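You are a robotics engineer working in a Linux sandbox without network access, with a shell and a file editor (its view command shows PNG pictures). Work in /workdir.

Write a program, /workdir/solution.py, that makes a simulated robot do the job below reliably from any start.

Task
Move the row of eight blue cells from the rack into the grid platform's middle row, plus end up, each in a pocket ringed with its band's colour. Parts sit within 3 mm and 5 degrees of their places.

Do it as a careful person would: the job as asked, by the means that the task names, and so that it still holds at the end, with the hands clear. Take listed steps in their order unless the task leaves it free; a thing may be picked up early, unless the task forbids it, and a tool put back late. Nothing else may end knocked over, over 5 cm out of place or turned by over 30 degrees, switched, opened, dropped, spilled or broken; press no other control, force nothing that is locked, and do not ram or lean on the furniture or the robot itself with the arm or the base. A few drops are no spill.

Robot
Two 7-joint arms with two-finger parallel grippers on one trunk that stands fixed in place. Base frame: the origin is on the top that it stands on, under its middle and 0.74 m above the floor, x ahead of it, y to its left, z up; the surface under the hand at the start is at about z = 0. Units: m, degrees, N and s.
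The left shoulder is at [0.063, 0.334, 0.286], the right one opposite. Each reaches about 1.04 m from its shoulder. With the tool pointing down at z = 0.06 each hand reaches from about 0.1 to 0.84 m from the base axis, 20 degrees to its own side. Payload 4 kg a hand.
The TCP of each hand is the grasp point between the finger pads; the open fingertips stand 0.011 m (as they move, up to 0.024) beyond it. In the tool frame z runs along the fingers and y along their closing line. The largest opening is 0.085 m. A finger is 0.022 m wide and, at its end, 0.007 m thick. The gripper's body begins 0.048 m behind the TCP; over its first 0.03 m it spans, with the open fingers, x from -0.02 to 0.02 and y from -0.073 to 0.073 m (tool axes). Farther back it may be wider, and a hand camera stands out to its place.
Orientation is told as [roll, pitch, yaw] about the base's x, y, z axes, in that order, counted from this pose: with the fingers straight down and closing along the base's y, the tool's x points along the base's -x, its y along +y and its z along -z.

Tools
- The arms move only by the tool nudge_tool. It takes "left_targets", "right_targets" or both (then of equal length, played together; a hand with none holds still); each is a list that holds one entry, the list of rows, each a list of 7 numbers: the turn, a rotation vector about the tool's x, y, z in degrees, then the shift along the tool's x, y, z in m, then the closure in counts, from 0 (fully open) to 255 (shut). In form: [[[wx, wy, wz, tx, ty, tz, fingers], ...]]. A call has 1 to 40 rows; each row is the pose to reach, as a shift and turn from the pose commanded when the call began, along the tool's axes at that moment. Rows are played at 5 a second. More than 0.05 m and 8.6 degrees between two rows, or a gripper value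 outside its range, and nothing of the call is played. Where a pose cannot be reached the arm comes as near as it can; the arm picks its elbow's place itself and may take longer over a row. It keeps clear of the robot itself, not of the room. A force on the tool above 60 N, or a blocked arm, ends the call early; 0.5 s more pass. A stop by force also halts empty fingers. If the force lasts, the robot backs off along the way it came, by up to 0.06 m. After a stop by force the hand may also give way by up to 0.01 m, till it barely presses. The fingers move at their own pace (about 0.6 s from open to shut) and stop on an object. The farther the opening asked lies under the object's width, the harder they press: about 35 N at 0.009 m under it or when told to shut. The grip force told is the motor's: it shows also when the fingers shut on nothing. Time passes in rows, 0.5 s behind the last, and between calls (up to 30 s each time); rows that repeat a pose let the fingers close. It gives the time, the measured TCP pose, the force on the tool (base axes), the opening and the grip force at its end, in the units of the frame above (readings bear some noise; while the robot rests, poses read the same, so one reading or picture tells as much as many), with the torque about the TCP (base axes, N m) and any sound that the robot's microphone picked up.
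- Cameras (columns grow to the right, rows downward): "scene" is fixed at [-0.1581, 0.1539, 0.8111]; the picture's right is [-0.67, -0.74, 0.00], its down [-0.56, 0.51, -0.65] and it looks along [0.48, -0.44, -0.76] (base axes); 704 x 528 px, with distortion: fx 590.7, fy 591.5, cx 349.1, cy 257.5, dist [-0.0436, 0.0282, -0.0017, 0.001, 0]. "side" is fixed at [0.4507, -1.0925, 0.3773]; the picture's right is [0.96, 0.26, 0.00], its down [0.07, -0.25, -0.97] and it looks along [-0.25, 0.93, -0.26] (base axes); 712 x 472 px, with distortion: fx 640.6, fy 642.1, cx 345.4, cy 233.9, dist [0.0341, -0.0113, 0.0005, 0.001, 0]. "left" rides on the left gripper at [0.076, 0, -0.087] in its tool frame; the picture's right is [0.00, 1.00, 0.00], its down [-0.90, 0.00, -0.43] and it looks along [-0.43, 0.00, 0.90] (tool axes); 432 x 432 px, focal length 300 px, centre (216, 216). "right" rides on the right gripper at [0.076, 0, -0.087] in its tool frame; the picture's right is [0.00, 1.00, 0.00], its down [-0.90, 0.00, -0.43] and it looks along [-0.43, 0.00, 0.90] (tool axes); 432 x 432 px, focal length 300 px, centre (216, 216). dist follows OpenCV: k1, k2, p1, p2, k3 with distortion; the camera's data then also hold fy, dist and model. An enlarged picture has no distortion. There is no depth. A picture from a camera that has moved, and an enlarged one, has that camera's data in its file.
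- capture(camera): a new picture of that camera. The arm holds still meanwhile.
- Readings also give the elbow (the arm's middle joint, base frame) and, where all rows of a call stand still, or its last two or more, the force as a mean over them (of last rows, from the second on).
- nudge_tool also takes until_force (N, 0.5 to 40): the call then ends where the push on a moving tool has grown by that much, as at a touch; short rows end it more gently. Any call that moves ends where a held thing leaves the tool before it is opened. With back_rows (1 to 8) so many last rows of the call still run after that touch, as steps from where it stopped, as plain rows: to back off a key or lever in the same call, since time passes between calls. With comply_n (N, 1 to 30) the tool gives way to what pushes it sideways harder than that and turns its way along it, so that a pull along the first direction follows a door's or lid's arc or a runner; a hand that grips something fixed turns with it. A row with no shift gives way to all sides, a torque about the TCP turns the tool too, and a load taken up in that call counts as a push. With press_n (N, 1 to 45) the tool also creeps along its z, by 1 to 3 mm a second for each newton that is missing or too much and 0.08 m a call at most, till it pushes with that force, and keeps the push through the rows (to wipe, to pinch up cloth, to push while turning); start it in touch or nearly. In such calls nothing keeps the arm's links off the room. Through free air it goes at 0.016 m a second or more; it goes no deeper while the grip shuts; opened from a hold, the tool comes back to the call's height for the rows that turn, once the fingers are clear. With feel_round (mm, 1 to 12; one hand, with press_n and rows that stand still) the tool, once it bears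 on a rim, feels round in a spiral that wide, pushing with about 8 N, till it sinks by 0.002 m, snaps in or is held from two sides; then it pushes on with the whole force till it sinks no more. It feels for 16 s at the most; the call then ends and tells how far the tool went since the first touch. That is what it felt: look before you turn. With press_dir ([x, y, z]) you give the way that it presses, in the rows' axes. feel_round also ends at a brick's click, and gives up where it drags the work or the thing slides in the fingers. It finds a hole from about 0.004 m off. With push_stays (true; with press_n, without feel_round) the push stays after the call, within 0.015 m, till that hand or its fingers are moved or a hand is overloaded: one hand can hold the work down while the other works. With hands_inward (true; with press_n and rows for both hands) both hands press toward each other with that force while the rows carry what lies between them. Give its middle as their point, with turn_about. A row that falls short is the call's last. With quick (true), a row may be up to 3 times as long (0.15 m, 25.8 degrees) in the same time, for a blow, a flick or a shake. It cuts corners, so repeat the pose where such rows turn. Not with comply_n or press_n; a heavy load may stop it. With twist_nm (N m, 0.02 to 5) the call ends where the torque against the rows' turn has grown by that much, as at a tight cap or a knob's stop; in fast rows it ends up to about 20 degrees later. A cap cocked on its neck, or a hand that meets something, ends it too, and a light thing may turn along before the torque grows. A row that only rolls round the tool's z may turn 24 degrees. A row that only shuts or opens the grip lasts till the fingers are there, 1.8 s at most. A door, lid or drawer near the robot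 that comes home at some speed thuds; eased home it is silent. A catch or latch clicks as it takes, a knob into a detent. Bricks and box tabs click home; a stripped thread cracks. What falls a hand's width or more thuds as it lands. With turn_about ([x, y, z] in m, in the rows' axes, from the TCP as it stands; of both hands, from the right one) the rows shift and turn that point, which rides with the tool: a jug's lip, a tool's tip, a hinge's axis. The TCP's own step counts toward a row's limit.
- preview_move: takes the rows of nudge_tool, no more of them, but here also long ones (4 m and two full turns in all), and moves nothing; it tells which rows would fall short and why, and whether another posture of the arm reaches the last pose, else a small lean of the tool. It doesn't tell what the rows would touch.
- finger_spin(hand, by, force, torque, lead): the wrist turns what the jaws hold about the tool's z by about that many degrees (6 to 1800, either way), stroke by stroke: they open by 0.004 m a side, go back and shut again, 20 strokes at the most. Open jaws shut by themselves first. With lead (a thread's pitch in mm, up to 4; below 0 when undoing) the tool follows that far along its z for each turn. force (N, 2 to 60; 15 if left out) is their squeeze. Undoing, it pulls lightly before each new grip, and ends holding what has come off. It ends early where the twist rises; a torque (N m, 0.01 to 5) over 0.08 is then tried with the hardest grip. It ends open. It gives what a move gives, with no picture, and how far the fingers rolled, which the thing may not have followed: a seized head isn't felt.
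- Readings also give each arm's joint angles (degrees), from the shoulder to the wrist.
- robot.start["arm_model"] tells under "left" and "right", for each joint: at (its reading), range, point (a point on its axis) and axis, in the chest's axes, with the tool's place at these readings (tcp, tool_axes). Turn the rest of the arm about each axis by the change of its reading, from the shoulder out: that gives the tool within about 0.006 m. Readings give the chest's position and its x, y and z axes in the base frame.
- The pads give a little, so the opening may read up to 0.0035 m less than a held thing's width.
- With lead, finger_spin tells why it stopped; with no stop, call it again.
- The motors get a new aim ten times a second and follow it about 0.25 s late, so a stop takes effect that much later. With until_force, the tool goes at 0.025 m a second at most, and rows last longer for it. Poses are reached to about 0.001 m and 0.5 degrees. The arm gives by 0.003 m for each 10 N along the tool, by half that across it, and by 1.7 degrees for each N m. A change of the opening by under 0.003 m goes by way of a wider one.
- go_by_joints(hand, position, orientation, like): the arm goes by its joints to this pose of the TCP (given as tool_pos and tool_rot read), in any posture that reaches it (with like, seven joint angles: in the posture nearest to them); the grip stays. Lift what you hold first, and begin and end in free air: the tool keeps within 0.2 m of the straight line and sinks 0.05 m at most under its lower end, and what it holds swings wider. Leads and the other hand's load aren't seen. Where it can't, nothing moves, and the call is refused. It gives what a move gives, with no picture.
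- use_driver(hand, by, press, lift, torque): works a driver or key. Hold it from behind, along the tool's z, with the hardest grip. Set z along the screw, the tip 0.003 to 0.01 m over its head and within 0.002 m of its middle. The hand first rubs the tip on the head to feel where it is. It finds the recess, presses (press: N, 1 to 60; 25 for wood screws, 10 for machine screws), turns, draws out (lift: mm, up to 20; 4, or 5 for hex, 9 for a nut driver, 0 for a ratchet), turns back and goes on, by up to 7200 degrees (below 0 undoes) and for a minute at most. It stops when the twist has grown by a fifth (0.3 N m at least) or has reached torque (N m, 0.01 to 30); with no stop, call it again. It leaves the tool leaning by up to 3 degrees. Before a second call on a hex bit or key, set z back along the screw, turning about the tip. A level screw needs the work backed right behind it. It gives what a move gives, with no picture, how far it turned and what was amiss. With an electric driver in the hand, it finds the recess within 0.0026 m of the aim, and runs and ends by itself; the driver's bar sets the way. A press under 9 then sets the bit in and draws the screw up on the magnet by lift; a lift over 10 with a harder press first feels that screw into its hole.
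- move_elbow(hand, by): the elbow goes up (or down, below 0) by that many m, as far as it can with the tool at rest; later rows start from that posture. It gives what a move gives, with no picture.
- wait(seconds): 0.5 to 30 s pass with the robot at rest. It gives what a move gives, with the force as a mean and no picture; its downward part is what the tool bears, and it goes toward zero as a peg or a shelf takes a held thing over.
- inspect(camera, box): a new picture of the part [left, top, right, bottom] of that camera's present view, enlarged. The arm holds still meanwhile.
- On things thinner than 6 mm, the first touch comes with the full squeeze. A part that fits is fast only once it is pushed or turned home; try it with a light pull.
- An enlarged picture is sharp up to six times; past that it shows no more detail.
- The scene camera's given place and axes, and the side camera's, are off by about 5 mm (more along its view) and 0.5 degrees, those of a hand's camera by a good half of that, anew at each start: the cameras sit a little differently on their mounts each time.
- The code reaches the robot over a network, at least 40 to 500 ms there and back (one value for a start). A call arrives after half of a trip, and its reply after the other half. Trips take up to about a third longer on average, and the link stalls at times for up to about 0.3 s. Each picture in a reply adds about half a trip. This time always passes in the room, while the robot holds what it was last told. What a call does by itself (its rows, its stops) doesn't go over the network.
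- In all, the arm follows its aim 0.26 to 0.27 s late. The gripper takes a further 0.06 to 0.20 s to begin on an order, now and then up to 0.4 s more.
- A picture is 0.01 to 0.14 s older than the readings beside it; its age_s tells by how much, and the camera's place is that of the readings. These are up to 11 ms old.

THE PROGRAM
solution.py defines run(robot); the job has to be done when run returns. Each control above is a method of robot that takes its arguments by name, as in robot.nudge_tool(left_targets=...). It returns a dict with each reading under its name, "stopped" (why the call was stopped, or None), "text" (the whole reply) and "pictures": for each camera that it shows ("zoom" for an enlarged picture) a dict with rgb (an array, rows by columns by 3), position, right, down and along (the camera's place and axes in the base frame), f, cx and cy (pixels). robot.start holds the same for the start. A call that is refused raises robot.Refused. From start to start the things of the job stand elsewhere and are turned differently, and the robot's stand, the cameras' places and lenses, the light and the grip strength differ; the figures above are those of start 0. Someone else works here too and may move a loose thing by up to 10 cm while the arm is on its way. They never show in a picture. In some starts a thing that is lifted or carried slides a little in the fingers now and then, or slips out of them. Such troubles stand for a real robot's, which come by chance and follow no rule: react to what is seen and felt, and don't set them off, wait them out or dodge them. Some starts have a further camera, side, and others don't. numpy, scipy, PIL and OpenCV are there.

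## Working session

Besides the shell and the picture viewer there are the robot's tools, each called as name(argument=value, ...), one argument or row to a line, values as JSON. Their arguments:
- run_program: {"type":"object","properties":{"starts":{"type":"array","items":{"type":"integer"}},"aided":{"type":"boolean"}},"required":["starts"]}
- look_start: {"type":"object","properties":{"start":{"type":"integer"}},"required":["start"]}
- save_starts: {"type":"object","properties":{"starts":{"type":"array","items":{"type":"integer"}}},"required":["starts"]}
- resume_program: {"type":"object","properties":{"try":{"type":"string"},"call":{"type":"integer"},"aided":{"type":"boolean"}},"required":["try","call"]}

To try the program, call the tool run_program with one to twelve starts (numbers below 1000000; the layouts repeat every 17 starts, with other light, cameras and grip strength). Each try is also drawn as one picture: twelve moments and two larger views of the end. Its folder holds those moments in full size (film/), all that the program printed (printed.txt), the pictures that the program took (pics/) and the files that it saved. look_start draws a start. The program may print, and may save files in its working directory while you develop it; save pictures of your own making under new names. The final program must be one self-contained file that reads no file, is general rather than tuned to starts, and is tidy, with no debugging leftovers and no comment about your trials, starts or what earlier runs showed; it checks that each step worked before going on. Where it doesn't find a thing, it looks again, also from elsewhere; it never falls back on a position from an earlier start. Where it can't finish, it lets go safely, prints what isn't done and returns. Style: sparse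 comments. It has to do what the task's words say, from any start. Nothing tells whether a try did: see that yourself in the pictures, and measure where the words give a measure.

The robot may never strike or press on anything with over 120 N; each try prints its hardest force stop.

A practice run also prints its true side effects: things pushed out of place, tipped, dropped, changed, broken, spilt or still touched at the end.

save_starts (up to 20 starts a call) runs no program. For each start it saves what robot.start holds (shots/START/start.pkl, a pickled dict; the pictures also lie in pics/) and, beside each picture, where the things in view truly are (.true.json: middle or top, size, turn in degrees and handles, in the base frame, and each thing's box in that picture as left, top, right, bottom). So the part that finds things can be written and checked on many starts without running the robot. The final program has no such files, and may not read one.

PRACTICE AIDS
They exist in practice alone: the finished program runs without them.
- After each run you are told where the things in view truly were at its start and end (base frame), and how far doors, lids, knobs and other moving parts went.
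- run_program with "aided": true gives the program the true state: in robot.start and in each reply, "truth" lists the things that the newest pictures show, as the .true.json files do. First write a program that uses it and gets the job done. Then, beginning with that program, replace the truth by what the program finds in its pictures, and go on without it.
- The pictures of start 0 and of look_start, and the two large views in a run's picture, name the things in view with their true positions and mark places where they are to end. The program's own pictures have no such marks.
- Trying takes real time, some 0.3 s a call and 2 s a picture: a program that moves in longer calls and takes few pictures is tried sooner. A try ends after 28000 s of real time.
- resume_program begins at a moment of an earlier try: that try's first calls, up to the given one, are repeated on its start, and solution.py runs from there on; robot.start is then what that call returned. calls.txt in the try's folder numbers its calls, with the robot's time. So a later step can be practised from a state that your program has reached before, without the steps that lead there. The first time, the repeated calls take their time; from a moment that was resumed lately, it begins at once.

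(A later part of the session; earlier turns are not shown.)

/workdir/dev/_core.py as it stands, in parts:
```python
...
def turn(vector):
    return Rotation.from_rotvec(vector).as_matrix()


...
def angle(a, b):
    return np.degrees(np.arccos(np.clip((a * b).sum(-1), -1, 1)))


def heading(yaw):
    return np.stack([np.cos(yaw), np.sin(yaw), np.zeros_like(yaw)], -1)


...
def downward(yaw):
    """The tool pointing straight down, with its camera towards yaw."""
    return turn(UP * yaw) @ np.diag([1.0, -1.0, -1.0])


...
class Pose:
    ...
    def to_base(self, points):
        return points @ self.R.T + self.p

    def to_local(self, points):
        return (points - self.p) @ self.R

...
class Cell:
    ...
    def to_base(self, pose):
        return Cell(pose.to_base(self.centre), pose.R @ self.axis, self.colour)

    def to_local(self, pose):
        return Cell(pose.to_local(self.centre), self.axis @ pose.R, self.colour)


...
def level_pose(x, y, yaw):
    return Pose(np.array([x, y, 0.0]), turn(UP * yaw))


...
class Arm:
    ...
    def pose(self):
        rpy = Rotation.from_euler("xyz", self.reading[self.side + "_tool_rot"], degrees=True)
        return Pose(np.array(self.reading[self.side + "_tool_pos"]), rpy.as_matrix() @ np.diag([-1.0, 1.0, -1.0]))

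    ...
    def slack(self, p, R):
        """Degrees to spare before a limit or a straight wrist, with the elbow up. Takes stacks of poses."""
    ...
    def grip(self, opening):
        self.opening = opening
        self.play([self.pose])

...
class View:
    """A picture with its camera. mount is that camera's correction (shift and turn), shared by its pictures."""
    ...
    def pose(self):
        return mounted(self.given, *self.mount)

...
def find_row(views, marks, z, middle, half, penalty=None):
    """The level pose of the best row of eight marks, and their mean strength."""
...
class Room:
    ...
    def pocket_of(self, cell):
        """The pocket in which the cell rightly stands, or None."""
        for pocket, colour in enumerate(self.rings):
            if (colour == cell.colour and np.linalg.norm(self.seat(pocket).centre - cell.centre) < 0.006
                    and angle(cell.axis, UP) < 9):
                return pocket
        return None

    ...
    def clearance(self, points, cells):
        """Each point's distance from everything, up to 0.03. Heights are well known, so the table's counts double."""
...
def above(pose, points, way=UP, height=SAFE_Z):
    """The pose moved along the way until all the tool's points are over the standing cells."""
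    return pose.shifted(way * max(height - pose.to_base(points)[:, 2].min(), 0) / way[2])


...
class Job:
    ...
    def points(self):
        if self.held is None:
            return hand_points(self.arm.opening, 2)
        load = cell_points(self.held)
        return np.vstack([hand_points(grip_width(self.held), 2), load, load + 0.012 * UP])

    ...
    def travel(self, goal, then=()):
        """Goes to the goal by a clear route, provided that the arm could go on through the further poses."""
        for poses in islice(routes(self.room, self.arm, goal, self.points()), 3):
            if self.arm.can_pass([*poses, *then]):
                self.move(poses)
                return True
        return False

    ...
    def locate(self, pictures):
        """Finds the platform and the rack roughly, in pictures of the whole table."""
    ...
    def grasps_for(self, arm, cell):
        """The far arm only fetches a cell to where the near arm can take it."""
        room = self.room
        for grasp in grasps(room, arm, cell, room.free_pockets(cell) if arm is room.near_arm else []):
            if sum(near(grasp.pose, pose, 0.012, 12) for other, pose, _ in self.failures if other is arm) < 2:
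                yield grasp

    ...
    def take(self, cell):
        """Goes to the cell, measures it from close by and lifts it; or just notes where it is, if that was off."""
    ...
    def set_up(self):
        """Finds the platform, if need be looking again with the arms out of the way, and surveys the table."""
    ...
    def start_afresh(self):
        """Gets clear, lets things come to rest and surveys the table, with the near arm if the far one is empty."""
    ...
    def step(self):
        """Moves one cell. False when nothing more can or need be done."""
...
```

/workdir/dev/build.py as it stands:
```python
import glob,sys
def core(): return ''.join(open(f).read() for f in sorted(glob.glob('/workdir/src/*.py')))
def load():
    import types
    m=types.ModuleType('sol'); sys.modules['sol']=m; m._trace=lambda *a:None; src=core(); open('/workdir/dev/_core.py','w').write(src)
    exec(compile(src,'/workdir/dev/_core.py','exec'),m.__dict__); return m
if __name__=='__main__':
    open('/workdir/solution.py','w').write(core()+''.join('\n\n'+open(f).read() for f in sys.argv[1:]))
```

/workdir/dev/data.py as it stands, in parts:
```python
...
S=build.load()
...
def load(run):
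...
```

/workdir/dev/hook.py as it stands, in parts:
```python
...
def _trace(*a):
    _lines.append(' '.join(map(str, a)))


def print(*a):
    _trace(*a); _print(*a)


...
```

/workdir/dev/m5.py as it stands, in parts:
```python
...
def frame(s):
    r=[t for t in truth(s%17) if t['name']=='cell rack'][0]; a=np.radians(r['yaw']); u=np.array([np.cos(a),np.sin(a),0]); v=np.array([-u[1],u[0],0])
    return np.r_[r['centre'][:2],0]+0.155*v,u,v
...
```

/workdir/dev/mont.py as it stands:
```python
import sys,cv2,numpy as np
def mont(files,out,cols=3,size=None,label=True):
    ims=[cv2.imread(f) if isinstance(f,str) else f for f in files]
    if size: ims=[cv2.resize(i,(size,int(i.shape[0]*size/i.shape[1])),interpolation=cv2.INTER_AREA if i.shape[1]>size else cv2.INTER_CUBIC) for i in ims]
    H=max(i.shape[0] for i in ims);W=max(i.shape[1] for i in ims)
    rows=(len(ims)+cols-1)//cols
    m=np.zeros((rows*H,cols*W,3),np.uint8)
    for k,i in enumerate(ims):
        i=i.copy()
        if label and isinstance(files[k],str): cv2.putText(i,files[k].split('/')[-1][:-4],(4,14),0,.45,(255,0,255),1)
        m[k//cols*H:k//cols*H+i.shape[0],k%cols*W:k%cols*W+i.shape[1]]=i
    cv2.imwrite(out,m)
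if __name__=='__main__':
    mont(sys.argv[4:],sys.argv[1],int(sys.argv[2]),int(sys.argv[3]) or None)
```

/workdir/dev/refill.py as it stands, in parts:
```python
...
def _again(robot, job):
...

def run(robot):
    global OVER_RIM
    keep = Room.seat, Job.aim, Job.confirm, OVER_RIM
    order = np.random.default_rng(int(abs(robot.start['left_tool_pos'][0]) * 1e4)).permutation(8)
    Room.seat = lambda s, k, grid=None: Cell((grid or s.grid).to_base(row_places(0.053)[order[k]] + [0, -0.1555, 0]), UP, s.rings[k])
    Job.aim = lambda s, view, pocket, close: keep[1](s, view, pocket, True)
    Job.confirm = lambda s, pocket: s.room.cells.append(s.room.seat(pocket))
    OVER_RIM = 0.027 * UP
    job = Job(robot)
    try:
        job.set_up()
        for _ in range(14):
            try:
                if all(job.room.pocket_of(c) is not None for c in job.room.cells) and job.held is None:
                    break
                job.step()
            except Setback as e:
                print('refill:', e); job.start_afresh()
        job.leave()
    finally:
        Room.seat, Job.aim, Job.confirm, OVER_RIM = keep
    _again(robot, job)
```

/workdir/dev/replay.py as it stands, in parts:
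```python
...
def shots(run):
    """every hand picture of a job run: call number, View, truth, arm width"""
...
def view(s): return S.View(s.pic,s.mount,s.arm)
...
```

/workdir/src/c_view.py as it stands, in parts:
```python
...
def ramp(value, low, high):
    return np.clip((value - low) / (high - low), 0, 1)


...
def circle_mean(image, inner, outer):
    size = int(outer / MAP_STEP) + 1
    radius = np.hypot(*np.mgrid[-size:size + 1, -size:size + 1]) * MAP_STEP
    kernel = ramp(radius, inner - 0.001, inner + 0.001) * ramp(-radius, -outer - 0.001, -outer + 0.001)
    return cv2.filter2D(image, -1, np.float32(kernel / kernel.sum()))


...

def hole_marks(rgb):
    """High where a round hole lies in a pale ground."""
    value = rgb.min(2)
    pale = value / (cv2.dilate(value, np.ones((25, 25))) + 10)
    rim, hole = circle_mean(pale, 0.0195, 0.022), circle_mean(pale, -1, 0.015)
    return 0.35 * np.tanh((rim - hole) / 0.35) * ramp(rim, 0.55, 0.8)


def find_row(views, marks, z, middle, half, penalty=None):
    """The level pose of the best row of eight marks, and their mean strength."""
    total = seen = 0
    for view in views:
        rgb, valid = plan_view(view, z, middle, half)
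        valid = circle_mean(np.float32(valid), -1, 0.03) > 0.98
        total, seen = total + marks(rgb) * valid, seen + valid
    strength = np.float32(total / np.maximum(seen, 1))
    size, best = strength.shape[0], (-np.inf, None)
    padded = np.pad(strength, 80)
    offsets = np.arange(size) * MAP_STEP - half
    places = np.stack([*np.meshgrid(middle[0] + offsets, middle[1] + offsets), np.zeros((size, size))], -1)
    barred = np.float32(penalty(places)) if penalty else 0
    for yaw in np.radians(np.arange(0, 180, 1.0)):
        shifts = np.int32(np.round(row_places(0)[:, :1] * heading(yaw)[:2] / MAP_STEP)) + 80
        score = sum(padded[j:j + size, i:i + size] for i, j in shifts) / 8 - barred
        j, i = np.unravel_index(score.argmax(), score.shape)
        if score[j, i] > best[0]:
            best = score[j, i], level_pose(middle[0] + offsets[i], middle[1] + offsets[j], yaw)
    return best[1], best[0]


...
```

View /workdir/runs/013_start8/film.png

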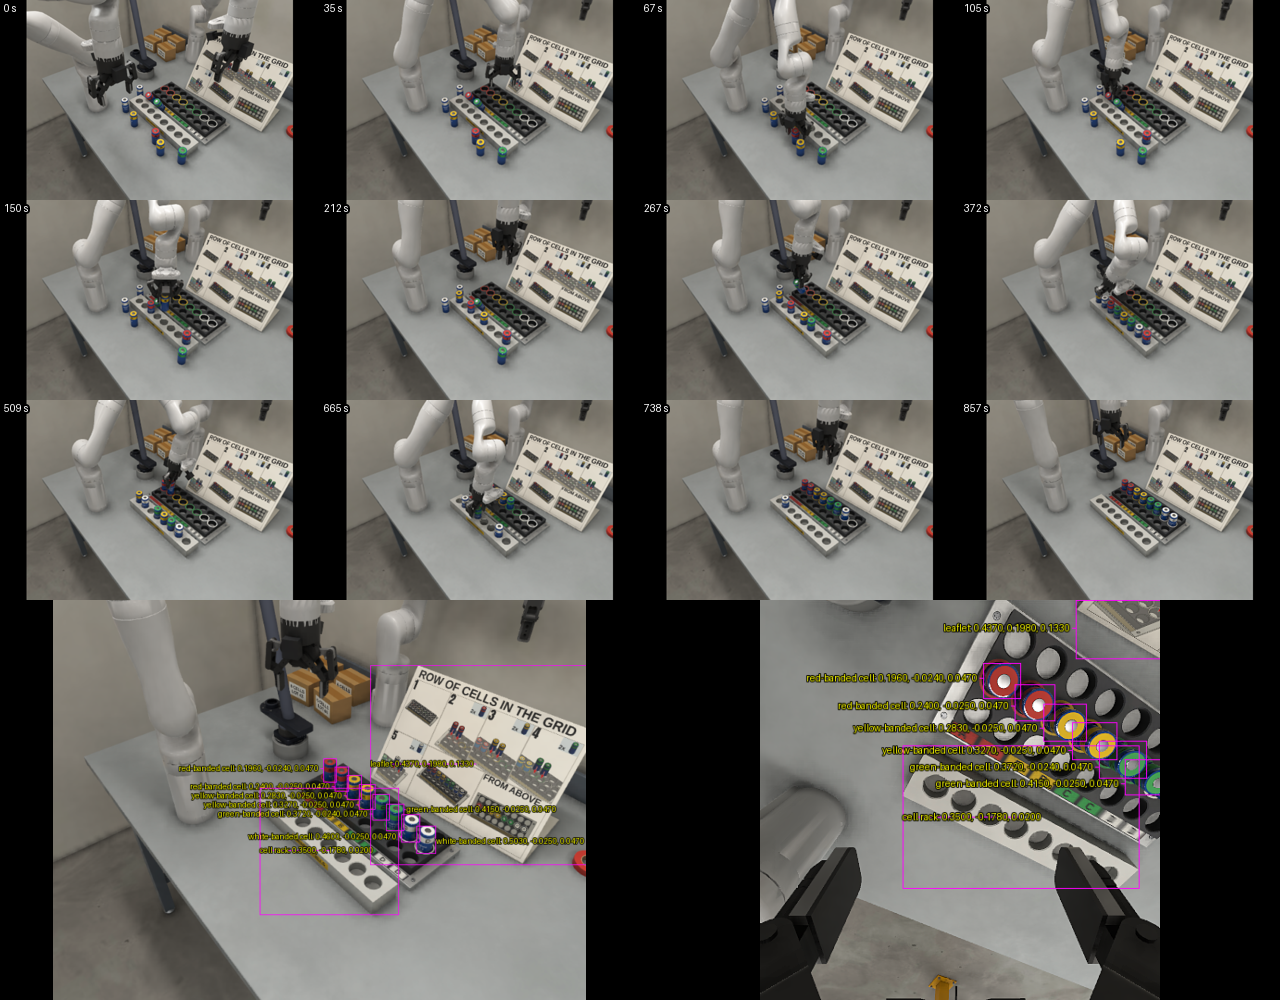

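```bash
cd /workdir/dev && cat t_cells.py | head -50; cat > t_side.py <<'EOF'
from replay import *
import sys
def sides(pic):
    v=S.View(pic,np.zeros(6)); grid,gs=S.find_row([v],S.ring_marks,S.GRID_Z,(0.4,0),0.5); out=[]
    for sg in (1,-1):
        def penalty(places):
            l=grid.to_local(places); return (sg*l[...,1]<0.09)+0.5*np.abs(l[...,0])
        r,sc=S.find_row([v],S.hole_marks,S.RACK_Z,grid.p,0.42,penalty); out.append((np.round(grid.to_local(r.p)[:2]*1e3),round(float(sc),3)))
    return round(float(gs),3),out
for run in sorted(glob.glob('/workdir/runs/013_*')):
    start,log=pickle.load(open(run+'/log.pkl','rb'))
    for pic in [start['pictures']['scene']]+[r['pictures']['scene'] for n,k,r in log if n=='capture' and k['camera']=='scene']:
        print(run[-7:],sides(pic))
EOF
python3 t_side.py
```

```text
from data import *
np.set_printoptions(precision=2,suppress=True,linewidth=190)
def draw(V,cells,k=1):
    im=cv2.resize(np.uint8(np.clip(V.rgb[...,::-1],0,255)),None,fx=k,fy=k,interpolation=cv2.INTER_CUBIC)
    for c in cells:
        fr=np.array([c.axis,*S.facing(V,c.centre,c.axis)[2:]])
        for part in S.cell_outline(V,c):
            for p in V.project(c.centre+part[0]@fr): cv2.circle(im,tuple(int(x) for x in (p+.5)*k),1,(255,0,255),-1)
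    return im
def slabs(d): return [S.slab_top(d.grid,S.BLOCK_HALF,S.GRID_Z),S.slab_top(d.grid.shifted(-.155*d.grid.R[:,1]),S.RACK_HALF,S.RACK_Z)]
def places(grid):
    u,v=np.meshgrid(np.arange(-.42,.42,.005),np.arange(-.44,.09,.005)); return grid.to_base(np.stack([u,v,0*u],-1))
if __name__=='__main__':
  sel=[int(a) for a in sys.argv[1:]]
  for run in runs():
    if sel and int(run.split('start')[-1]) not in sel: continue
    d=calibrated(run); o,u,v=d.frame; t=time.time(); off=d.grid.p-o
    F=[(c,0,0) for c in S.find_cells(d.V[:4],slabs(d),places(d.grid))]; t=time.time()-t; out=[]
    for c,sc,ag in F:
        tr=min(d.cells,key=lambda t:np.linalg.norm(t['centre']-c.centre)); e=(c.centre-off-tr['centre'])*1e3
        out.append('%s%s e%.0f z%.0f t%.0f/%d'%(c.colour[0],'' if tr['name'][0]==c.colour[0] else '!!',np.hypot(*e[:2]),e[2],S.angle(c.axis,S.UP),tr['tilt']))
    print(d.s,len(F),'%.1fs'%t,' | '.join(out), ''.join('RYGW'[k] for k in S.ring_colours(d.V[:4],d.grid).argmax(1)),'%.2f'%S.ring_colours(d.V[:4],d.grid).max(1).min())
    if sel: mont([draw(V,[c for c,_,_ in F],1.4) for V in d.V[:6]],'/workdir/view/a.png',3)
start14 (0.367, [(array([  3., 158.]), 0.319), (array([   3., -119.]), 0.073)])
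start14 (0.39, [(array([  1., 208.]), 0.089), (array([  -1., -117.]), 0.077)])
_start8 (0.384, [(array([ -2., 274.]), 0.035), (array([   0., -158.]), 0.318)])
_start8 (0.385, [(array([ -4., 272.]), 0.052), (array([  -6., -204.]), 0.109)])
```

View /workdir/runs/013_start8/pics/249_scene.png

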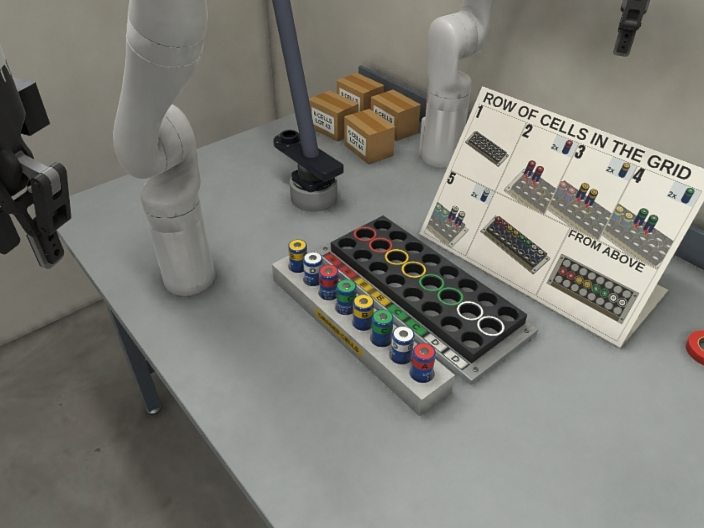

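```bash
cd /workdir && python3 - <<'EOF'
import re
p='src/c_view.py'; s=open(p).read()
old=s[s.index('def hole_marks'):s.index('def find_row')]
new='''def hole_marks(rgb):
    """High where a round hole lies in a pale ground; less so where a blue cell may stand in one."""
    value, (r, g, b) = rgb.min(2), np.moveaxis(rgb, 2, 0)
    pale = value / (cv2.dilate(value, np.ones((25, 25))) + 10)
    rim, hole = circle_mean(pale, 0.0195, 0.022), circle_mean(pale, -1, 0.015)
    blue = circle_mean(ramp((b - np.maximum(r, g)) / (r + g + b + 40), 0.04, 0.09), -1, 0.02)
    return np.maximum(0.35 * np.tanh((rim - hole) / 0.35) * ramp(rim, 0.55, 0.8), 0.25 * np.tanh(blue / 0.2) - 0.02)


'''
open(p,'w').write(s.replace(old,new))
EOF
cd dev && cat data.py | head -50; python3 t_side.py; cat > t_rack.py <<'EOF'
from replay import *
def best2(V,grid):
    def pen(excl):
        def penalty(places):
            l=grid.to_local(places); return (np.abs(l[...,1])<0.09)+0.5*np.abs(l[...,0])+excl*(np.abs(l[...,1]+.155)<.015)
        return penalty
    return [(np.round(grid.to_local(r.p)[:2]*1e3), round(float((S.angle(r.R[:,0],grid.R[:,0])+90)%180-90),1), round(float(sc),2)) for r,sc in (S.find_row(V,S.hole_marks,S.RACK_Z,grid.p,0.42,pen(e)) for e in (0,1))]
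for run in sorted(glob.glob('/workdir/runs/01[1-3]_*')):
    sh=shots(run); s=int(run.split('start')[-1]); o,u,v=frame(s%17); K=list(sh); g=S.level_pose(*o[:2],np.arctan2(u[1],u[0]))
    if g.R[:,1]@v<0: g=S.Pose(g.p,g.R@S.turn(S.UP*np.pi))
    sets=[K[:4],K[-4:]]
    if '013' in run:
        L=open(run+'/trace.txt').read().split('PHASE2')[1]; n=[int(x) for x in re.findall(r"#(\d+) capture",L)]; sets=[n[:4]]
    print(run[-9:],*[best2([view(sh[k]) for k in ks],g) for ks in sets],flush=True)
EOF
python3 t_rack.py | sed 's/array//g' | tr -s ' '
```

```text
import build,time,sys,os,types,glob,pickle,numpy as np,cv2
S=build.load()
from mont import mont
from m5 import frame,truth
def runs(): return sorted(glob.glob('/workdir/runs/00[678]_*'))
def load(run):
    start,log=pickle.load(open(run+'/log.pkl','rb')); s=int(run.split('start')[-1])
    rb=types.SimpleNamespace(start=start); arms={k:S.Arm(rb,k) for k in('left','right')}
    mounts={k:np.zeros(6) for k in('scene','side','left','right')}; V=[]; other=[]; cells={}
    for n,k,r in log:
        if r is None: continue
        if 'left_tool_pos' in r:
            for a in arms.values(): a.reading=r
        if r.get('pictures'):
            c=k['camera']; p=list(r['pictures'].values())[0]
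            if c in arms: V.append(S.View(p,mounts[c],arms[c])); side=c
            else: other.append(S.View(p,mounts[c]))
        for t in r.get('truth',[]):
            if t['name'].endswith('banded cell'): cells[tuple(np.round(t['centre'],2))]=t
    return types.SimpleNamespace(s=s,start=start,log=log,V=V,other=other,cells=list(cells.values()),arm=arms[side],mount=mounts[side],frame=frame(s),mounts=mounts)
def calibrated(run):
    d=load(run); o,u,v=d.frame
    g=S.level_pose(*o[:2],np.arctan2(u[1],u[0])); d.grid,d.n=S.fit_platform(d.V[:4],g,(.006,.004,.0025,.0015),(.01,.01,0,.02),True); return d
start14 (0.367, [(array([  3., 158.]), 0.319), (array([   3., -119.]), 0.073)])
start14 (0.39, [(array([  0., 156.]), 0.226), (array([  -1., -117.]), 0.077)])
_start8 (0.384, [(array([ -4., 186.]), 0.054), (array([   0., -158.]), 0.318)])
_start8 (0.385, [(array([  0., 406.]), 0.058), (array([   0., -154.]), 0.229)])
11_start1 [(([ -2., -156.]), 0.0, 0.31), (([ -0., -124.]), 15.0, 0.15)] [(([ -2., -156.]), 0.0, 0.31), (([ -0., -176.]), -10.0, 0.11)]
1_start13 [(([ 1., -154.]), 0.0, 0.27), (([ -1., -182.]), -13.0, 0.14)] [(([ 1., -154.]), 0.0, 0.31), (([ 0., -139.]), -9.0, 0.11)]
11_start3 [(([ -1., -154.]), 0.0, 0.3), (([ -3., -139.]), -9.0, 0.12)] [(([ -1., -154.]), 0.0, 0.31), (([ -0., -139.]), -9.0, 0.11)]
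11_start4 [(([ -1., -157.]), 0.0, 0.3), (([ -3., -130.]), -11.0, 0.14)] [(([ -3., -156.]), 0.0, 0.31), (([ -1., -171.]), -7.0, 0.11)]
11_start6 [(([ 2., -156.]), 0.0, 0.29), (([ 0., -226.]), -1.0, 0.13)] [(([ 2., -156.]), 0.0, 0.3), (([ 0., -176.]), -9.0, 0.11)]
11_start7 [(([ 0., -154.]), 0.0, 0.3), (([ 0., -138.]), -8.0, 0.13)] [(([ 0., -154.]), 0.0, 0.31), (([ 0., -174.]), -9.0, 0.12)]
_start206 [(([ 2., -154.]), 0.0, 0.29), (([ -2., -230.]), 11.0, 0.14)] [(([ 2., -152.]), 0.0, 0.3), (([ 0., -174.]), -10.0, 0.12)]
_start209 [(([ -0., -156.]), 0.0, 0.3), (([ 3., -184.]), -13.0, 0.14)] [(([ -0., -156.]), 0.0, 0.31), (([ -1., -171.]), -7.0, 0.11)]
_start212 [(([ -2., -156.]), 0.0, 0.3), (([ 0., -138.]), -10.0, 0.14)] [(([ -2., -154.]), 0.0, 0.31), (([ 0., -176.]), 10.0, 0.12)]
_start213 [(([ 2., -154.]), 0.0, 0.27), (([ 0., -176.]), -9.0, 0.11)] [(([ 2., -154.]), 0.0, 0.3), (([ 2., -176.]), 10.0, 0.11)]
_start214 [(([ 0., -156.]), 0.0, 0.3), (([ 6., -132.]), 31.0, 0.13)] [(([ 0., -156.]), 0.0, 0.31), (([ 0., -176.]), -9.0, 0.11)]
_start215 [(([ 0., -154.]), 0.0, 0.31), (([ 8., -202.]), -20.0, 0.13)] [(([ 0., -154.]), 0.0, 0.31), (([ 0., -176.]), -10.0, 0.11)]
_start216 [(([ 0., -154.]), 0.0, 0.31), (([ 0., -172.]), -8.0, 0.12)] [(([ 0., -154.]), 0.0, 0.31), (([ 0., -174.]), -9.0, 0.11)]
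_start218 [(([ -0., -156.]), 0.0, 0.29), (([ -7., -199.]), -17.0, 0.14)] [(([ -1., -154.]), 0.0, 0.3), (([ -0., -173.]), -8.0, 0.09)]
_start220 [(([ -0., -154.]), 0.0, 0.3), (([ 28., -218.]), -3.0, 0.14)] [(([ -0., -154.]), 0.0, 0.3), (([ 2., -176.]), -10.0, 0.11)]
3_start14 [(([ -0., -158.]), 0.0, 0.17), (([ -0., -139.]), -2.0, 0.13)]
13_start8 [(([ 0., -156.]), 0.0, 0.17), (([ 0., -140.]), -1.0, 0.15)]
```

```bash
cd /workdir/dev && cat > t_loc.py <<'EOF'
from replay import *
out=[]
for d in sorted(glob.glob('/workdir/shots/*'),key=lambda d:int(d.split('/')[-1])):
    s=int(d.split('/')[-1]); st=pickle.load(open(d+'/start.pkl','rb')); j=S.Job(types.SimpleNamespace(start=st))
    j.locate({'scene':st['pictures']['scene']}); o,u,v=frame(s%17); r=j.room
    out.append('%d:%.0f/%.0f/%.0f'%(s,np.linalg.norm((r.grid.p-o)[:2])*1e3,S.angle(r.grid.R[:,1],v),np.linalg.norm((r.rack.p-o+.155*v)[:2])*1e3))
print(' '.join(out))
EOF
python3 t_loc.py
cd /workdir && python3 - <<'EOF'
s=open('dev/refill.py').read()
head=s[:s.index('def run(robot)')]
open('dev/mess.py','w').write(head+'''def run(robot):
    rng = np.random.default_rng(int(abs(robot.start['left_tool_pos'][0]) * 1e4))
    job = Job(robot)
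    job.set_up()
    room, arm = job.room, job.arm
    for k in range(2):
        job.step()
    for k in range(4):
        try:
            cells = [c for c in room.cells if room.pocket_of(c) is None]
            for i in rng.permutation(len(cells)):
                if any(islice(job.grasps_for(arm, cells[i]), 1)):
                    job.take(cells[i]); break
            if job.held is None:
                continue
            for _ in range(60):
                spot = room.grid.to_base(np.array([rng.uniform(-0.2, 0.2), rng.uniform(-0.24, 0.04), 0.14]))
                lean = turn(heading(rng.uniform(0, 6.28)) * rng.uniform(0, 0.4))
                goal = above(Pose(spot, lean @ downward(rng.uniform(0, 6.28))), job.points())
                if arm.slack(goal.p, goal.R) > 15 and room.clearance(goal.to_base(job.points()), room.cells).min() > 0.01 and job.travel(goal):
                    break
            _trace('DROP', job.held.colour, np.round(room.grid.to_local(arm.pose.p) * 1e3))
            job.held = None
            arm.grip(0.06)
            if k == 1:
                job.start_afresh()
        except Setback as e:
            print('mess:', e); job.start_afresh()
    _again(robot, job)
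''')
EOF
python3 dev/build.py dev/mess.py dev/hook.py
```

```text
0:19/0/19 1:24/0/19 2:16/0/17 3:15/2/14 4:8/0/4 5:1/0/2 6:30/0/21 7:12/0/10 8:8/0/7 9:4/0/4 10:11/0/6 11:11/0/8 12:6/0/4 13:2/1/4 14:9/0/6 15:8/0/6 16:21/0/20 100:2/0/2 101:10/0/10 102:14/0/73 103:6/0/8 104:7/0/12 105:28/2/22 106:8/0/8 107:19/0/15 108:13/0/11 109:4/0/4 110:7/0/9 111:11/0/8 112:19/0/16 113:5/0/4 114:4/0/6 115:4/0/2 116:16/0/10 117:14/0/14 118:10/0/6 119:10/0/9
```

run_program(
  starts=[8,10,12,14],
  aided=true,
)

```text
start 8: the program ran to its end; ended at 1345 s after 667 calls; force stops 0; side effects: none; picture: runs/014_start8/film.png
truly, at the start (base frame, m): green-banded cell middle [0.281, -0.131, 0.044], turned 114.0 degrees; red-banded cell middle [0.407, -0.254, 0.035], turned 99.0 degrees; white-banded cell middle [0.176, -0.246, 0.035], turned 66.0 degrees; yellow-banded cell middle [0.274, -0.266, 0.035], turned -16.0 degrees; white-banded cell middle [0.142, -0.138, 0.035], turned 62.0 degrees; red-banded cell middle [0.221, -0.131, 0.044], turned 45.0 degrees; green-banded cell middle [0.54, -0.237, 0.035], turned -123.0 degrees; yellow-banded cell middle [0.461, -0.274, 0.035], turned -75.0 degrees; cell rack middle [0.35, -0.181, 0.02], turned 0.0 degrees; leaflet middle [0.437, 0.198, 0.133], turned 6.0 degrees
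truly, at the end (base frame, m): green-banded cell middle [0.372, -0.025, 0.047], turned -81.0 degrees; red-banded cell middle [0.197, -0.025, 0.047], turned 99.0 degrees; white-banded cell middle [0.343, -0.131, 0.016], turned 90.0 degrees; yellow-banded cell middle [0.284, -0.026, 0.047], turned -15.0 degrees; white-banded cell middle [0.459, -0.025, 0.047], turned 79.0 degrees; red-banded cell middle [0.239, -0.025, 0.047], turned -22.0 degrees; green-banded cell middle [0.416, -0.026, 0.047], turned -68.0 degrees; yellow-banded cell middle [0.327, -0.025, 0.047], turned 140.0 degrees; cell rack middle [0.35, -0.181, 0.02], turned 0.0 degrees; leaflet middle [0.437, 0.198, 0.133], turned 6.0 degrees
Looking again: the cell has slipped out of the fingers
Looking again: the fingers didn't get round the cell
Looking again: the cell is no longer where it was
Looking again: the cell is no longer where it was
Looking again: a move was stopped or fell short
Looking again: a move was stopped or fell short
Looking again: a move was stopped or fell short
Looking again: a move was stopped or fell short
Not done: no cell in these pockets: white.
real 1759 cpu 242

start 10: the program ran to its end; ended at 506 s after 306 calls; force stops 0; side effects: none; picture: runs/014_start10/film.png
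truly, at the start (base frame, m): green-banded cell middle [0.643, 0.211, 0.035], turned 44.0 degrees; red-banded cell middle [0.263, 0.238, 0.035], turned 43.0 degrees; white-banded cell middle [0.574, 0.257, 0.035], turned -120.0 degrees; yellow-banded cell middle [0.401, 0.249, 0.035], turned -174.0 degrees; white-banded cell middle [0.426, 0.131, 0.044], turned 100.0 degrees; red-banded cell middle [0.28, 0.131, 0.044], turned 103.0 degrees; green-banded cell middle [0.517, 0.273, 0.035], turned 18.0 degrees; yellow-banded cell middle [0.489, 0.131, 0.044], turned -59.0 degrees; leaflet middle [0.427, -0.244, 0.133], turned 177.0 degrees; cell rack middle [0.4, 0.181, 0.02], turned 180.0 degrees
truly, at the end (base frame, m): green-banded cell middle [0.335, 0.025, 0.047], turned 45.0 degrees; red-banded cell middle [0.554, 0.025, 0.047], turned 26.0 degrees; white-banded cell middle [0.29, 0.026, 0.047], turned -43.0 degrees; yellow-banded cell middle [0.32, 0.131, 0.016], turned -90.0 degrees; white-banded cell middle [0.247, 0.025, 0.047], turned 19.0 degrees; red-banded cell middle [0.51, 0.025, 0.047], turned 25.0 degrees; green-banded cell middle [0.379, 0.025, 0.047], turned 18.0 degrees; yellow-banded cell middle [0.514, 0.131, 0.016], turned -90.0 degrees; cell rack middle [0.4, 0.182, 0.02], turned 180.0 degrees; leaflet middle [0.427, -0.244, 0.133], turned 177.0 degrees
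Looking again: the cell has slipped out of the fingers
Not done: no cell in these pockets: yellow, yellow.
real 735 cpu 119

start 12: the program ran to its end; ended at 65 s after 37 calls; force stops 0; side effects: none; picture: runs/014_start12/film.png
truly, at the start (base frame, m): green-banded cell middle [0.37, 0.277, 0.035], turned -71.0 degrees; red-banded cell middle [0.564, 0.139, 0.035], turned 61.0 degrees; white-banded cell middle [0.161, 0.131, 0.043], turned -30.0 degrees; yellow-banded cell middle [0.275, 0.247, 0.035], turned -128.0 degrees; white-banded cell middle [0.136, 0.245, 0.035], turned 7.0 degrees; red-banded cell middle [0.515, 0.265, 0.035], turned 86.0 degrees; green-banded cell middle [0.426, 0.239, 0.035], turned -40.0 degrees; yellow-banded cell middle [0.27, 0.131, 0.044], turned -24.0 degrees; cell rack middle [0.35, 0.181, 0.02], turned 180.0 degrees; leaflet middle [0.418, -0.239, 0.133], turned 169.0 degrees
truly, at the end (base frame, m): green-banded cell middle [0.37, 0.277, 0.035], turned -71.0 degrees; red-banded cell middle [0.562, 0.134, 0.035], turned 64.0 degrees; white-banded cell middle [0.161, 0.131, 0.043], turned -30.0 degrees; yellow-banded cell middle [0.275, 0.247, 0.035], turned -128.0 degrees; white-banded cell middle [0.136, 0.245, 0.035], turned 7.0 degrees; red-banded cell middle [0.515, 0.265, 0.035], turned 86.0 degrees; green-banded cell middle [0.426, 0.239, 0.035], turned -40.0 degrees; yellow-banded cell middle [0.27, 0.131, 0.044], turned -24.0 degrees; cell rack middle [0.35, 0.181, 0.02], turned 180.0 degrees; leaflet middle [0.418, -0.239, 0.133], turned 169.0 degrees; cell carton middle [0.775, -0.22, 0.039], turned 173.0 degrees
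Traceback (most recent call last):
  File "solution.py", line 1649, in run
    _run(lg)
    ~~~~^^^^
  File "solution.py", line 1582, in run
    job.step()
    ~~~~~~~~^^
  File "solution.py", line 1507, in step
    self.take(cell)
    ~~~~~~~~~^^^^^^
  File "solution.py", line 1358, in take
    self.rise()
    ~~~~~~~~~^^
  File "solution.py", line 1166, in rise
    self.move([above(self.arm.pose, self.points())])
    ~~~~~~~~~^^^^^^^^^^^^^^^^^^^^^^^^^^^^^^^^^^^^^^^
  File "solution.py", line 1153, in move
    self.check_grip()
    ~~~~~~~~~~~~~~~^^
  File "solution.py", line 1149, in check_grip
    raise Setback("the cell has slipped out of the fingers")
<run_path>.Setback: the cell has slipped out of the fingers

real 104 cpu 11

start 14: the program ran to its end; ended at 606 s after 351 calls; force stops 0; side effects: round cell was dropped, not set down; round cell was dropped, not set down; round cell was dropped, not set down; picture: runs/014_start14/film.png
truly, at the start (base frame, m): green-banded cell middle [0.523, 0.46, 0.035], turned -75.0 degrees; red-banded cell middle [0.328, 0.393, 0.035], turned 111.0 degrees; white-banded cell middle [0.275, 0.327, 0.035], turned -64.0 degrees; yellow-banded cell middle [0.459, 0.36, 0.044], turned 82.0 degrees; white-banded cell middle [0.207, 0.308, 0.035], turned 58.0 degrees; red-banded cell middle [0.395, 0.21, 0.047], turned -175.0 degrees; green-banded cell middle [0.156, 0.262, 0.035], turned 51.0 degrees; yellow-banded cell middle [0.143, 0.195, 0.035], turned -55.0 degrees; leaflet middle [0.621, 0.01, 0.133], turned -127.0 degrees; cell rack middle [0.332, 0.304, 0.02], turned -135.0 degrees
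truly, at the end (base frame, m): green-banded cell middle [0.427, 0.179, 0.047], turned -73.0 degrees; red-banded cell middle [0.519, 0.272, 0.047], turned -179.0 degrees; white-banded cell middle [0.364, 0.116, 0.047], turned 69.0 degrees; yellow-banded cell middle [0.488, 0.241, 0.047], turned 15.0 degrees; white-banded cell middle [0.323, 0.224, 0.016], turned 135.0 degrees; red-banded cell middle [0.551, 0.304, 0.047], turned -177.0 degrees; green-banded cell middle [0.44, 0.32, 0.033], turned 146.0 degrees; yellow-banded cell middle [0.458, 0.21, 0.047], turned 17.0 degrees; cell rack middle [0.331, 0.305, 0.02], turned -135.0 degrees; leaflet middle [0.621, 0.01, 0.133], turned -127.0 degrees; red tape roll middle [0.339, -0.269, 0.007], turned -135.0 degrees; green tape roll middle [0.371, -0.357, 0.007], turned -135.0 degrees
Not done: no cell in these pockets: green, white.
real 831 cpu 102
```

```bash
cd /workdir && for s in 8 10 14; do echo == $s; grep -E "^(take|rack|Look|aside|DROP|PHASE2|mess)|stray [1-9]" runs/014_start$s/trace.txt | tr -s ' ' | cut -c1-170; done; cat dev/t_v.py
```

```text
== 8
rack [ 0. -156. 0.] y[ 274 -265 35 0] g[ 281 -130 44 28] y[ 461 -273 35 0] r[ 407 -253 35 0] r[ 220 -130 44 28] g[ 540 -236 35 0] w[ 176 -245 35 0] w[ 142 -137 35 0]
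take right red [ 407. -253. 35.] cost 0.6 True [-0. -0. -1.] 0.056
take right red [ 220. -130. 44.] cost 3.1 True [-0.6 -0. -0.8] 0.047
take right white [ 142. -137. 35.] cost 1.5 True [-0.34 -0. -0.94] 0.056
DROP white [ 97. -221. 181.]
take right green [ 281. -130. 44.] cost 1.3 True [-0.5 -0. -0.87] 0.056
DROP green [ 34. 36. 180.]
rack [ 0. -156. 0.] r0 r1 y[ 461 -274 35 0] y[ 274 -265 35 0] g[ 540 -236 35 0] g[384 -46 48 90] w[ 175 -245 35 0] w[ 423 -218 55 90]
take right white [ 175. -245. 35.] cost 1.4 True [-0.5 -0. -0.87] 0.056
DROP white [ -35. -158. 169.]
take right yellow [ 461. -274. 35.] cost 0.2 True [-0. -0. -1.] 0.056
DROP yellow [-21. -30. 170.]
PHASE2
rack [ -0. -156. 0.] r0 r1 y[ 274 -265 35 0] g[401 -43 48 90] g[ 540 -236 35 0] y[ 353 -105 36 90] w[ 424 -218 55 90] w[ 341 -128 16 90]
take right yellow [ 274. -265. 35.] cost 0.5 True [-0.34 -0. -0.94] 0.056
Looking again: the cell has slipped out of the fingers
rack [ -0. -156. 0.] r0 r1 y[ 275 -264 35 0] g[401 -43 48 90] g[ 540 -236 35 0] y[ 353 -106 36 90] w[ 423 -218 55 90] w[ 341 -129 16 90]
take right yellow [ 275. -264. 35.] cost 0.5 True [-0.34 -0. -0.94] 0.056
take right green [401. -43. 48.] cost 7.5 False [ 0.87 -0. -0.5 ] 0.056
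aside [ 610. -164. 35.] [-0. -0. 1.]
rack [ 0. -156. 0.] r0 r1 y2 g[ 608 -161 35 0] g[ 540 -236 35 0] y[ 353 -106 36 90] w[ 423 -218 55 90] w[ 341 -128 16 90]
take right yellow [ 353. -106. 36.] cost 10.6 False [0. 1. 0.] 0.085
Looking again: the fingers didn't get round the cell
rack [ -0. -156. 0.] r0 r1 y2 g[ 608 -161 35 0] g[ 540 -236 35 0] y[ 353 -106 36 90] w[ 423 -218 55 90] w[ 341 -129 16 90]
take right yellow [ 353. -106. 36.] cost 10.6 False [0. 1. 0.] 0.085
aside [ 650. -264. 16.] [-0. -1. 0.]
rack [ -0. -156. 0.] r0 r1 y2 y[ 651 -263 16 90] g[ 608 -161 35 0] g[ 540 -236 35 0] w[ 341 -128 16 90] w[ 423 -218 56 90]
take right yellow [ 651. -263. 16.] cost 2.7 True [-0.5 -0. -0.87] 0.056
take right green [ 608. -161. 35.] cost 0.1 True [-0. -0. -1.] 0.056
take right green [ 540. -236. 35.] cost 0.1 True [-0. -0. -1.] 0.056
take right white [ 423. -218. 56.] cost 2.5 True [-0.5 -0. -0.87] 0.056
Looking again: the cell is no longer where it was
rack [ 0. -156. 0.] r0 r1 y2 y3 g4 g5 w[ 341 -128 16 90] w[ 423 -218 55 90]
take right white [ 423. -218. 55.] cost 2.5 True [-0.5 -0. -0.87] 0.056
Looking again: the cell is no longer where it was
rack [ 0. -156. 0.] r0 r1 y2 y3 g4 g5 w[ 423 -218 55 90] w[ 341 -128 16 90]
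take right white [ 423. -218. 55.] cost 3.2 True [-0.6 -0. -0.8] 0.056
 stray 4
Looking again: a move was stopped or fell short
rack [ 0. -156. 0.] r0 r1 y2 y3 g4 g5 w[ 341 -129 16 90]
 stray 9
Looking again: a move was stopped or fell short
rack [ -0. -156. 0.] r0 r1 y2 y3 g4 g5 w[ 341 -129 16 90]
Looking again: a move was stopped or fell short
rack [ 0. -156. 0.] r0 r1 y2 y3 g4 g5 w[ 341 -129 16 90]
Looking again: a move was stopped or fell short
rack [ 0. -156. 0.] r0 r1 y2 y3 g4 g5 w[ 341 -129 16 90]
aside [ 510. -284. 35.] [-0. 0. 1.]
rack [ 0. -156. 0.] r0 r1 y2 y3 g4 g5 w[ 341 -128 16 90] w[ 511 -291 35 180]
take right white [ 511. -291. 35.] cost 9.3 False [ 0.71 -0. 0.71] 0.056
aside [ 590. -344. 16.] [-0. -1. 0.]
rack [ -0. -156. 0.] r0 r1 y2 y3 g4 g5 w[ 591 -343 16 90] w[ 341 -130 16 90]
take right white [ 591. -343. 16.] cost 3.3 True [-0.5 -0. -0.87] 0.056
rack [ -0. -156. 0.] r0 r1 y2 y3 g4 g5 w6 w[ 341 -128 16 90]
== 10
rack [ -0. -156. 0.] y[401 249 35 0] r[281 132 43 29] y[489 132 43 27] g[517 273 35 0] g[644 212 35 0] r[263 238 35 0] w[426 132 43 27] w[574 257 35 0]
take left red [263. 238. 35.] cost 1.0 True [-0.5 -0. -0.87] 0.056
take left red [281. 132. 43.] cost 1.7 True [-0.5 -0. -0.87] 0.056
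take left yellow [489. 132. 43.] cost 1.8 True [-0.34 -0. -0.94] 0.047
DROP yellow [ 61. 31. 180.]
take left yellow [401. 249. 35.] cost 0.5 True [-0.17 -0. -0.98] 0.056
DROP yellow [110. -38. 174.]
rack [ 0. -156. 0.] r0 r1 y[323 131 16 90] g[518 273 35 0] y[352 7 69 0] g[644 212 35 0] w[426 132 43 27] w[574 257 35 0]
take left yellow [352. 7. 69.] cost 0.1 True [-0. -0. -1.] 0.056
DROP yellow [-84. -65. 171.]
take left white [574. 257. 35.] cost 0.1 True [-0. -0. -1.] 0.056
DROP white [-16. -30. 173.]
PHASE2
rack [ -0. -156. 0.] r0 r1 g[518 272 35 0] y[323 131 16 90] y[491 70 69 0] g[644 212 35 0] w[426 132 43 28] w[400 48 69 0]
take left yellow [491. 70. 69.] cost 0.1 True [-0. -0. -1.] 0.056
Looking again: the cell has slipped out of the fingers
rack [ -0. -156. 0.] r0 r1 y[517 132 16 90] y[323 132 16 90] g[518 273 35 0] g[644 212 35 0] w[426 132 43 28] w[400 48 69 0]
take left green [644. 212. 35.] cost 0.1 True [-0. -0. -1.] 0.056
take left white [400. 48. 69.] cost 0.1 True [-0. -0. -1.] 0.056
take left green [518. 273. 35.] cost 0.1 True [-0. -0. -1.] 0.056
take left white [426. 132. 43.] cost 1.3 True [-0.5 -0. -0.87] 0.056
rack [ -0. -156. 0.] r0 r1 g4 g5 w6 w7 y[517 131 16 90] y[323 132 16 90]
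== 14
rack [ 0. -156. 0.] g[155 262 35 0] g[523 459 35 0] y[458 361 44 29] y[143 195 35 0] r[328 393 35 0] r[395 210 47 0] w[275 327 35 0] w[207 307 35 0]
take left red [395. 210. 47.] cost 0.2 True [-0. -0. -1.] 0.056
take left red [328. 393. 35.] cost 0.8 True [-0.34 -0. -0.94] 0.056
take left green [155. 262. 35.] cost 2.8 True [-0.6 -0. -0.8] 0.056
DROP green [-129. -95. 178.]
take left white [207. 307. 35.] cost 0.9 True [-0.5 -0. -0.87] 0.056
DROP white [ 47. -92. 173.]
rack [ -1. -157. 0.] r0 r1 g[523 459 35 0] y[142 195 35 0] y[458 363 42 26] g[438 323 29 115] w[275 327 35 0] w[320 223 16 90]
take left white [275. 327. 35.] cost 0.6 True [-0.34 -0. -0.94] 0.056
DROP white [-136. -48. 176.]
take left yellow [142. 195. 35.] cost 1.0 True [-0.5 -0. -0.87] 0.056
DROP yellow [-174. -16. 168.]
PHASE2
rack [ -1. -157. 0.] r0 r1 g[523 460 35 0] y[458 363 43 27] g[438 324 29 115] w[321 223 16 90] w[530 334 59 22] y[719 600 16 90]
take left yellow [458. 363. 43.] cost 1.6 True [-0.5 -0. -0.87] 0.056
take left yellow [719. 600. 16.] cost 7.1 False [ 0.87 -0. -0.5 ] 0.056
aside [413. 619. 35.] [-0. 0. 1.]
rack [ -1. -157. 0.] r0 r1 y2 g[523 459 35 0] y[416 620 35 0] g[437 320 30 118] w[321 223 16 90] w[530 334 59 22]
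take left yellow [416. 620. 35.] cost 0.1 True [-0. -0. -1.] 0.056
take left green [523. 459. 35.] cost 0.2 True [-0. -0. -1.] 0.056
take left white [530. 334. 59.] cost 0.4 True [-0. -0. -1.] 0.056
rack [ 0. -156. 0.] r0 r1 y2 y3 g4 w6 g[437 320 30 117] w[321 223 16 90]
from replay import *
run=sys.argv[1]; sh=shots('/workdir/runs/'+run); ims=[]
for n in map(int,sys.argv[2:]):
    im=np.ascontiguousarray(sh[n].pic['rgb'][...,::-1]); im=cv2.resize(im,(432,432)); cv2.putText(im,str(n),(4,14),0,.5,(255,0,255)); ims.append(im)
mont(ims,'/workdir/view/a.png',min(3,len(ims)))
```

```bash
cd /workdir && grep -n -E "capture|^rack|^take|^Look" runs/014_start10/trace.txt | tail -12 | cut -c1-60; grep -E "capture|^rack|^take|^Look|aim|  in" runs/014_start8/trace.txt | cut -c1-70 | awk '/take right white \[ 423/{p=1} p' | head -50; grep -E "capture" runs/014_start14/trace.txt | tail -5 | cut -c1-40
```

```text
438:   #261 capture {'camera': 'left'} 
447:   #266 capture {'camera': 'left'} 
451:take left white [426. 132.  43.] cost 1.3 True [-0.5  -0
453:   #270 capture {'camera': 'left'} 
463:   #278 capture {'camera': 'left'} 
471:   #282 capture {'camera': 'left'} 
480:   #287 capture {'camera': 'left'} 
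487:   #293 capture {'camera': 'left'} 
491:   #297 capture {'camera': 'left'} 
495:   #301 capture {'camera': 'left'} 
499:   #305 capture {'camera': 'left'} 
511:rack [  -0. -156.    0.] r0 r1 g4 g5 w6 w7 y[517 131  16
take right white [ 423. -218.   56.] cost 2.5 True [-0.5  -0.   -0.87]
   #402 capture {'camera': 'right'} 
Looking again: the cell is no longer where it was
   #408 capture {'camera': 'right'} 
   #412 capture {'camera': 'right'} 
   #415 capture {'camera': 'right'} 
   #419 capture {'camera': 'right'} 
rack [   0. -156.    0.] r0 r1 y2 y3 g4 g5 w[ 341 -128   16   90] w[ 4
take right white [ 423. -218.   55.] cost 2.5 True [-0.5  -0.   -0.87]
   #423 capture {'camera': 'right'} 
Looking again: the cell is no longer where it was
   #429 capture {'camera': 'right'} 
   #433 capture {'camera': 'right'} 
   #437 capture {'camera': 'right'} 
   #441 capture {'camera': 'right'} 
rack [   0. -156.    0.] r0 r1 y2 y3 g4 g5 w[ 423 -218   55   90] w[ 3
take right white [ 423. -218.   55.] cost 3.2 True [-0.6 -0.  -0.8] 0.
   #447 capture {'camera': 'right'} 
   #457 capture {'camera': 'right'} 
   aim 7 [  1.47  -2.89 -98.86] 0.37
Looking again: a move was stopped or fell short
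   #465 capture {'camera': 'right'} 
   #469 capture {'camera': 'right'} 
   #473 capture {'camera': 'right'} 
   #477 capture {'camera': 'right'} 
rack [   0. -156.    0.] r0 r1 y2 y3 g4 g5 w[ 341 -129   16   90]
   #481 capture {'camera': 'right'} 
   aim 7 [ -0.35  -1.15 -98.54] 2.17
Looking again: a move was stopped or fell short
   #489 capture {'camera': 'right'} 
   #493 capture {'camera': 'right'} 
   #497 capture {'camera': 'right'} 
   #501 capture {'camera': 'right'} 
rack [  -0. -156.    0.] r0 r1 y2 y3 g4 g5 w[ 341 -129   16   90]
   #505 capture {'camera': 'right'} 
   aim 7 [  2.18  -0.8  -93.78] 0.29
Looking again: a move was stopped or fell short
   #513 capture {'camera': 'right'} 
   #517 capture {'camera': 'right'} 
   #521 capture {'camera': 'right'} 
   #525 capture {'camera': 'right'} 
rack [   0. -156.    0.] r0 r1 y2 y3 g4 g5 w[ 341 -129   16   90]
   #529 capture {'camera': 'right'} 
   aim 7 [  5.47  -5.01 -98.61] 8.60
Looking again: a move was stopped or fell short
   #537 capture {'camera': 'right'} 
   #541 capture {'camera': 'right'} 
   #545 capture {'camera': 'right'} 
   #549 capture {'camera': 'right'} 
rack [   0. -156.    0.] r0 r1 y2 y3 g4 g5 w[ 341 -129   16   90]
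   #332 capture {'camera': 'left'} 
   #338 capture {'camera': 'left'} 
   #342 capture {'camera': 'left'} 
   #346 capture {'camera': 'left'} 
   #350 capture {'camera': 'left'} 
```

```bash
cd /workdir/dev && python3 t_v.py 014_start8 402 415 419 447 457 481 && cp ../view/a.png ../view/b.png && python3 t_v.py 014_start10 270 293 297 301 305 278 && cp ../view/a.png ../view/c.png && python3 t_v.py 014_start14 338 342 346
```

```text
(no output)
```

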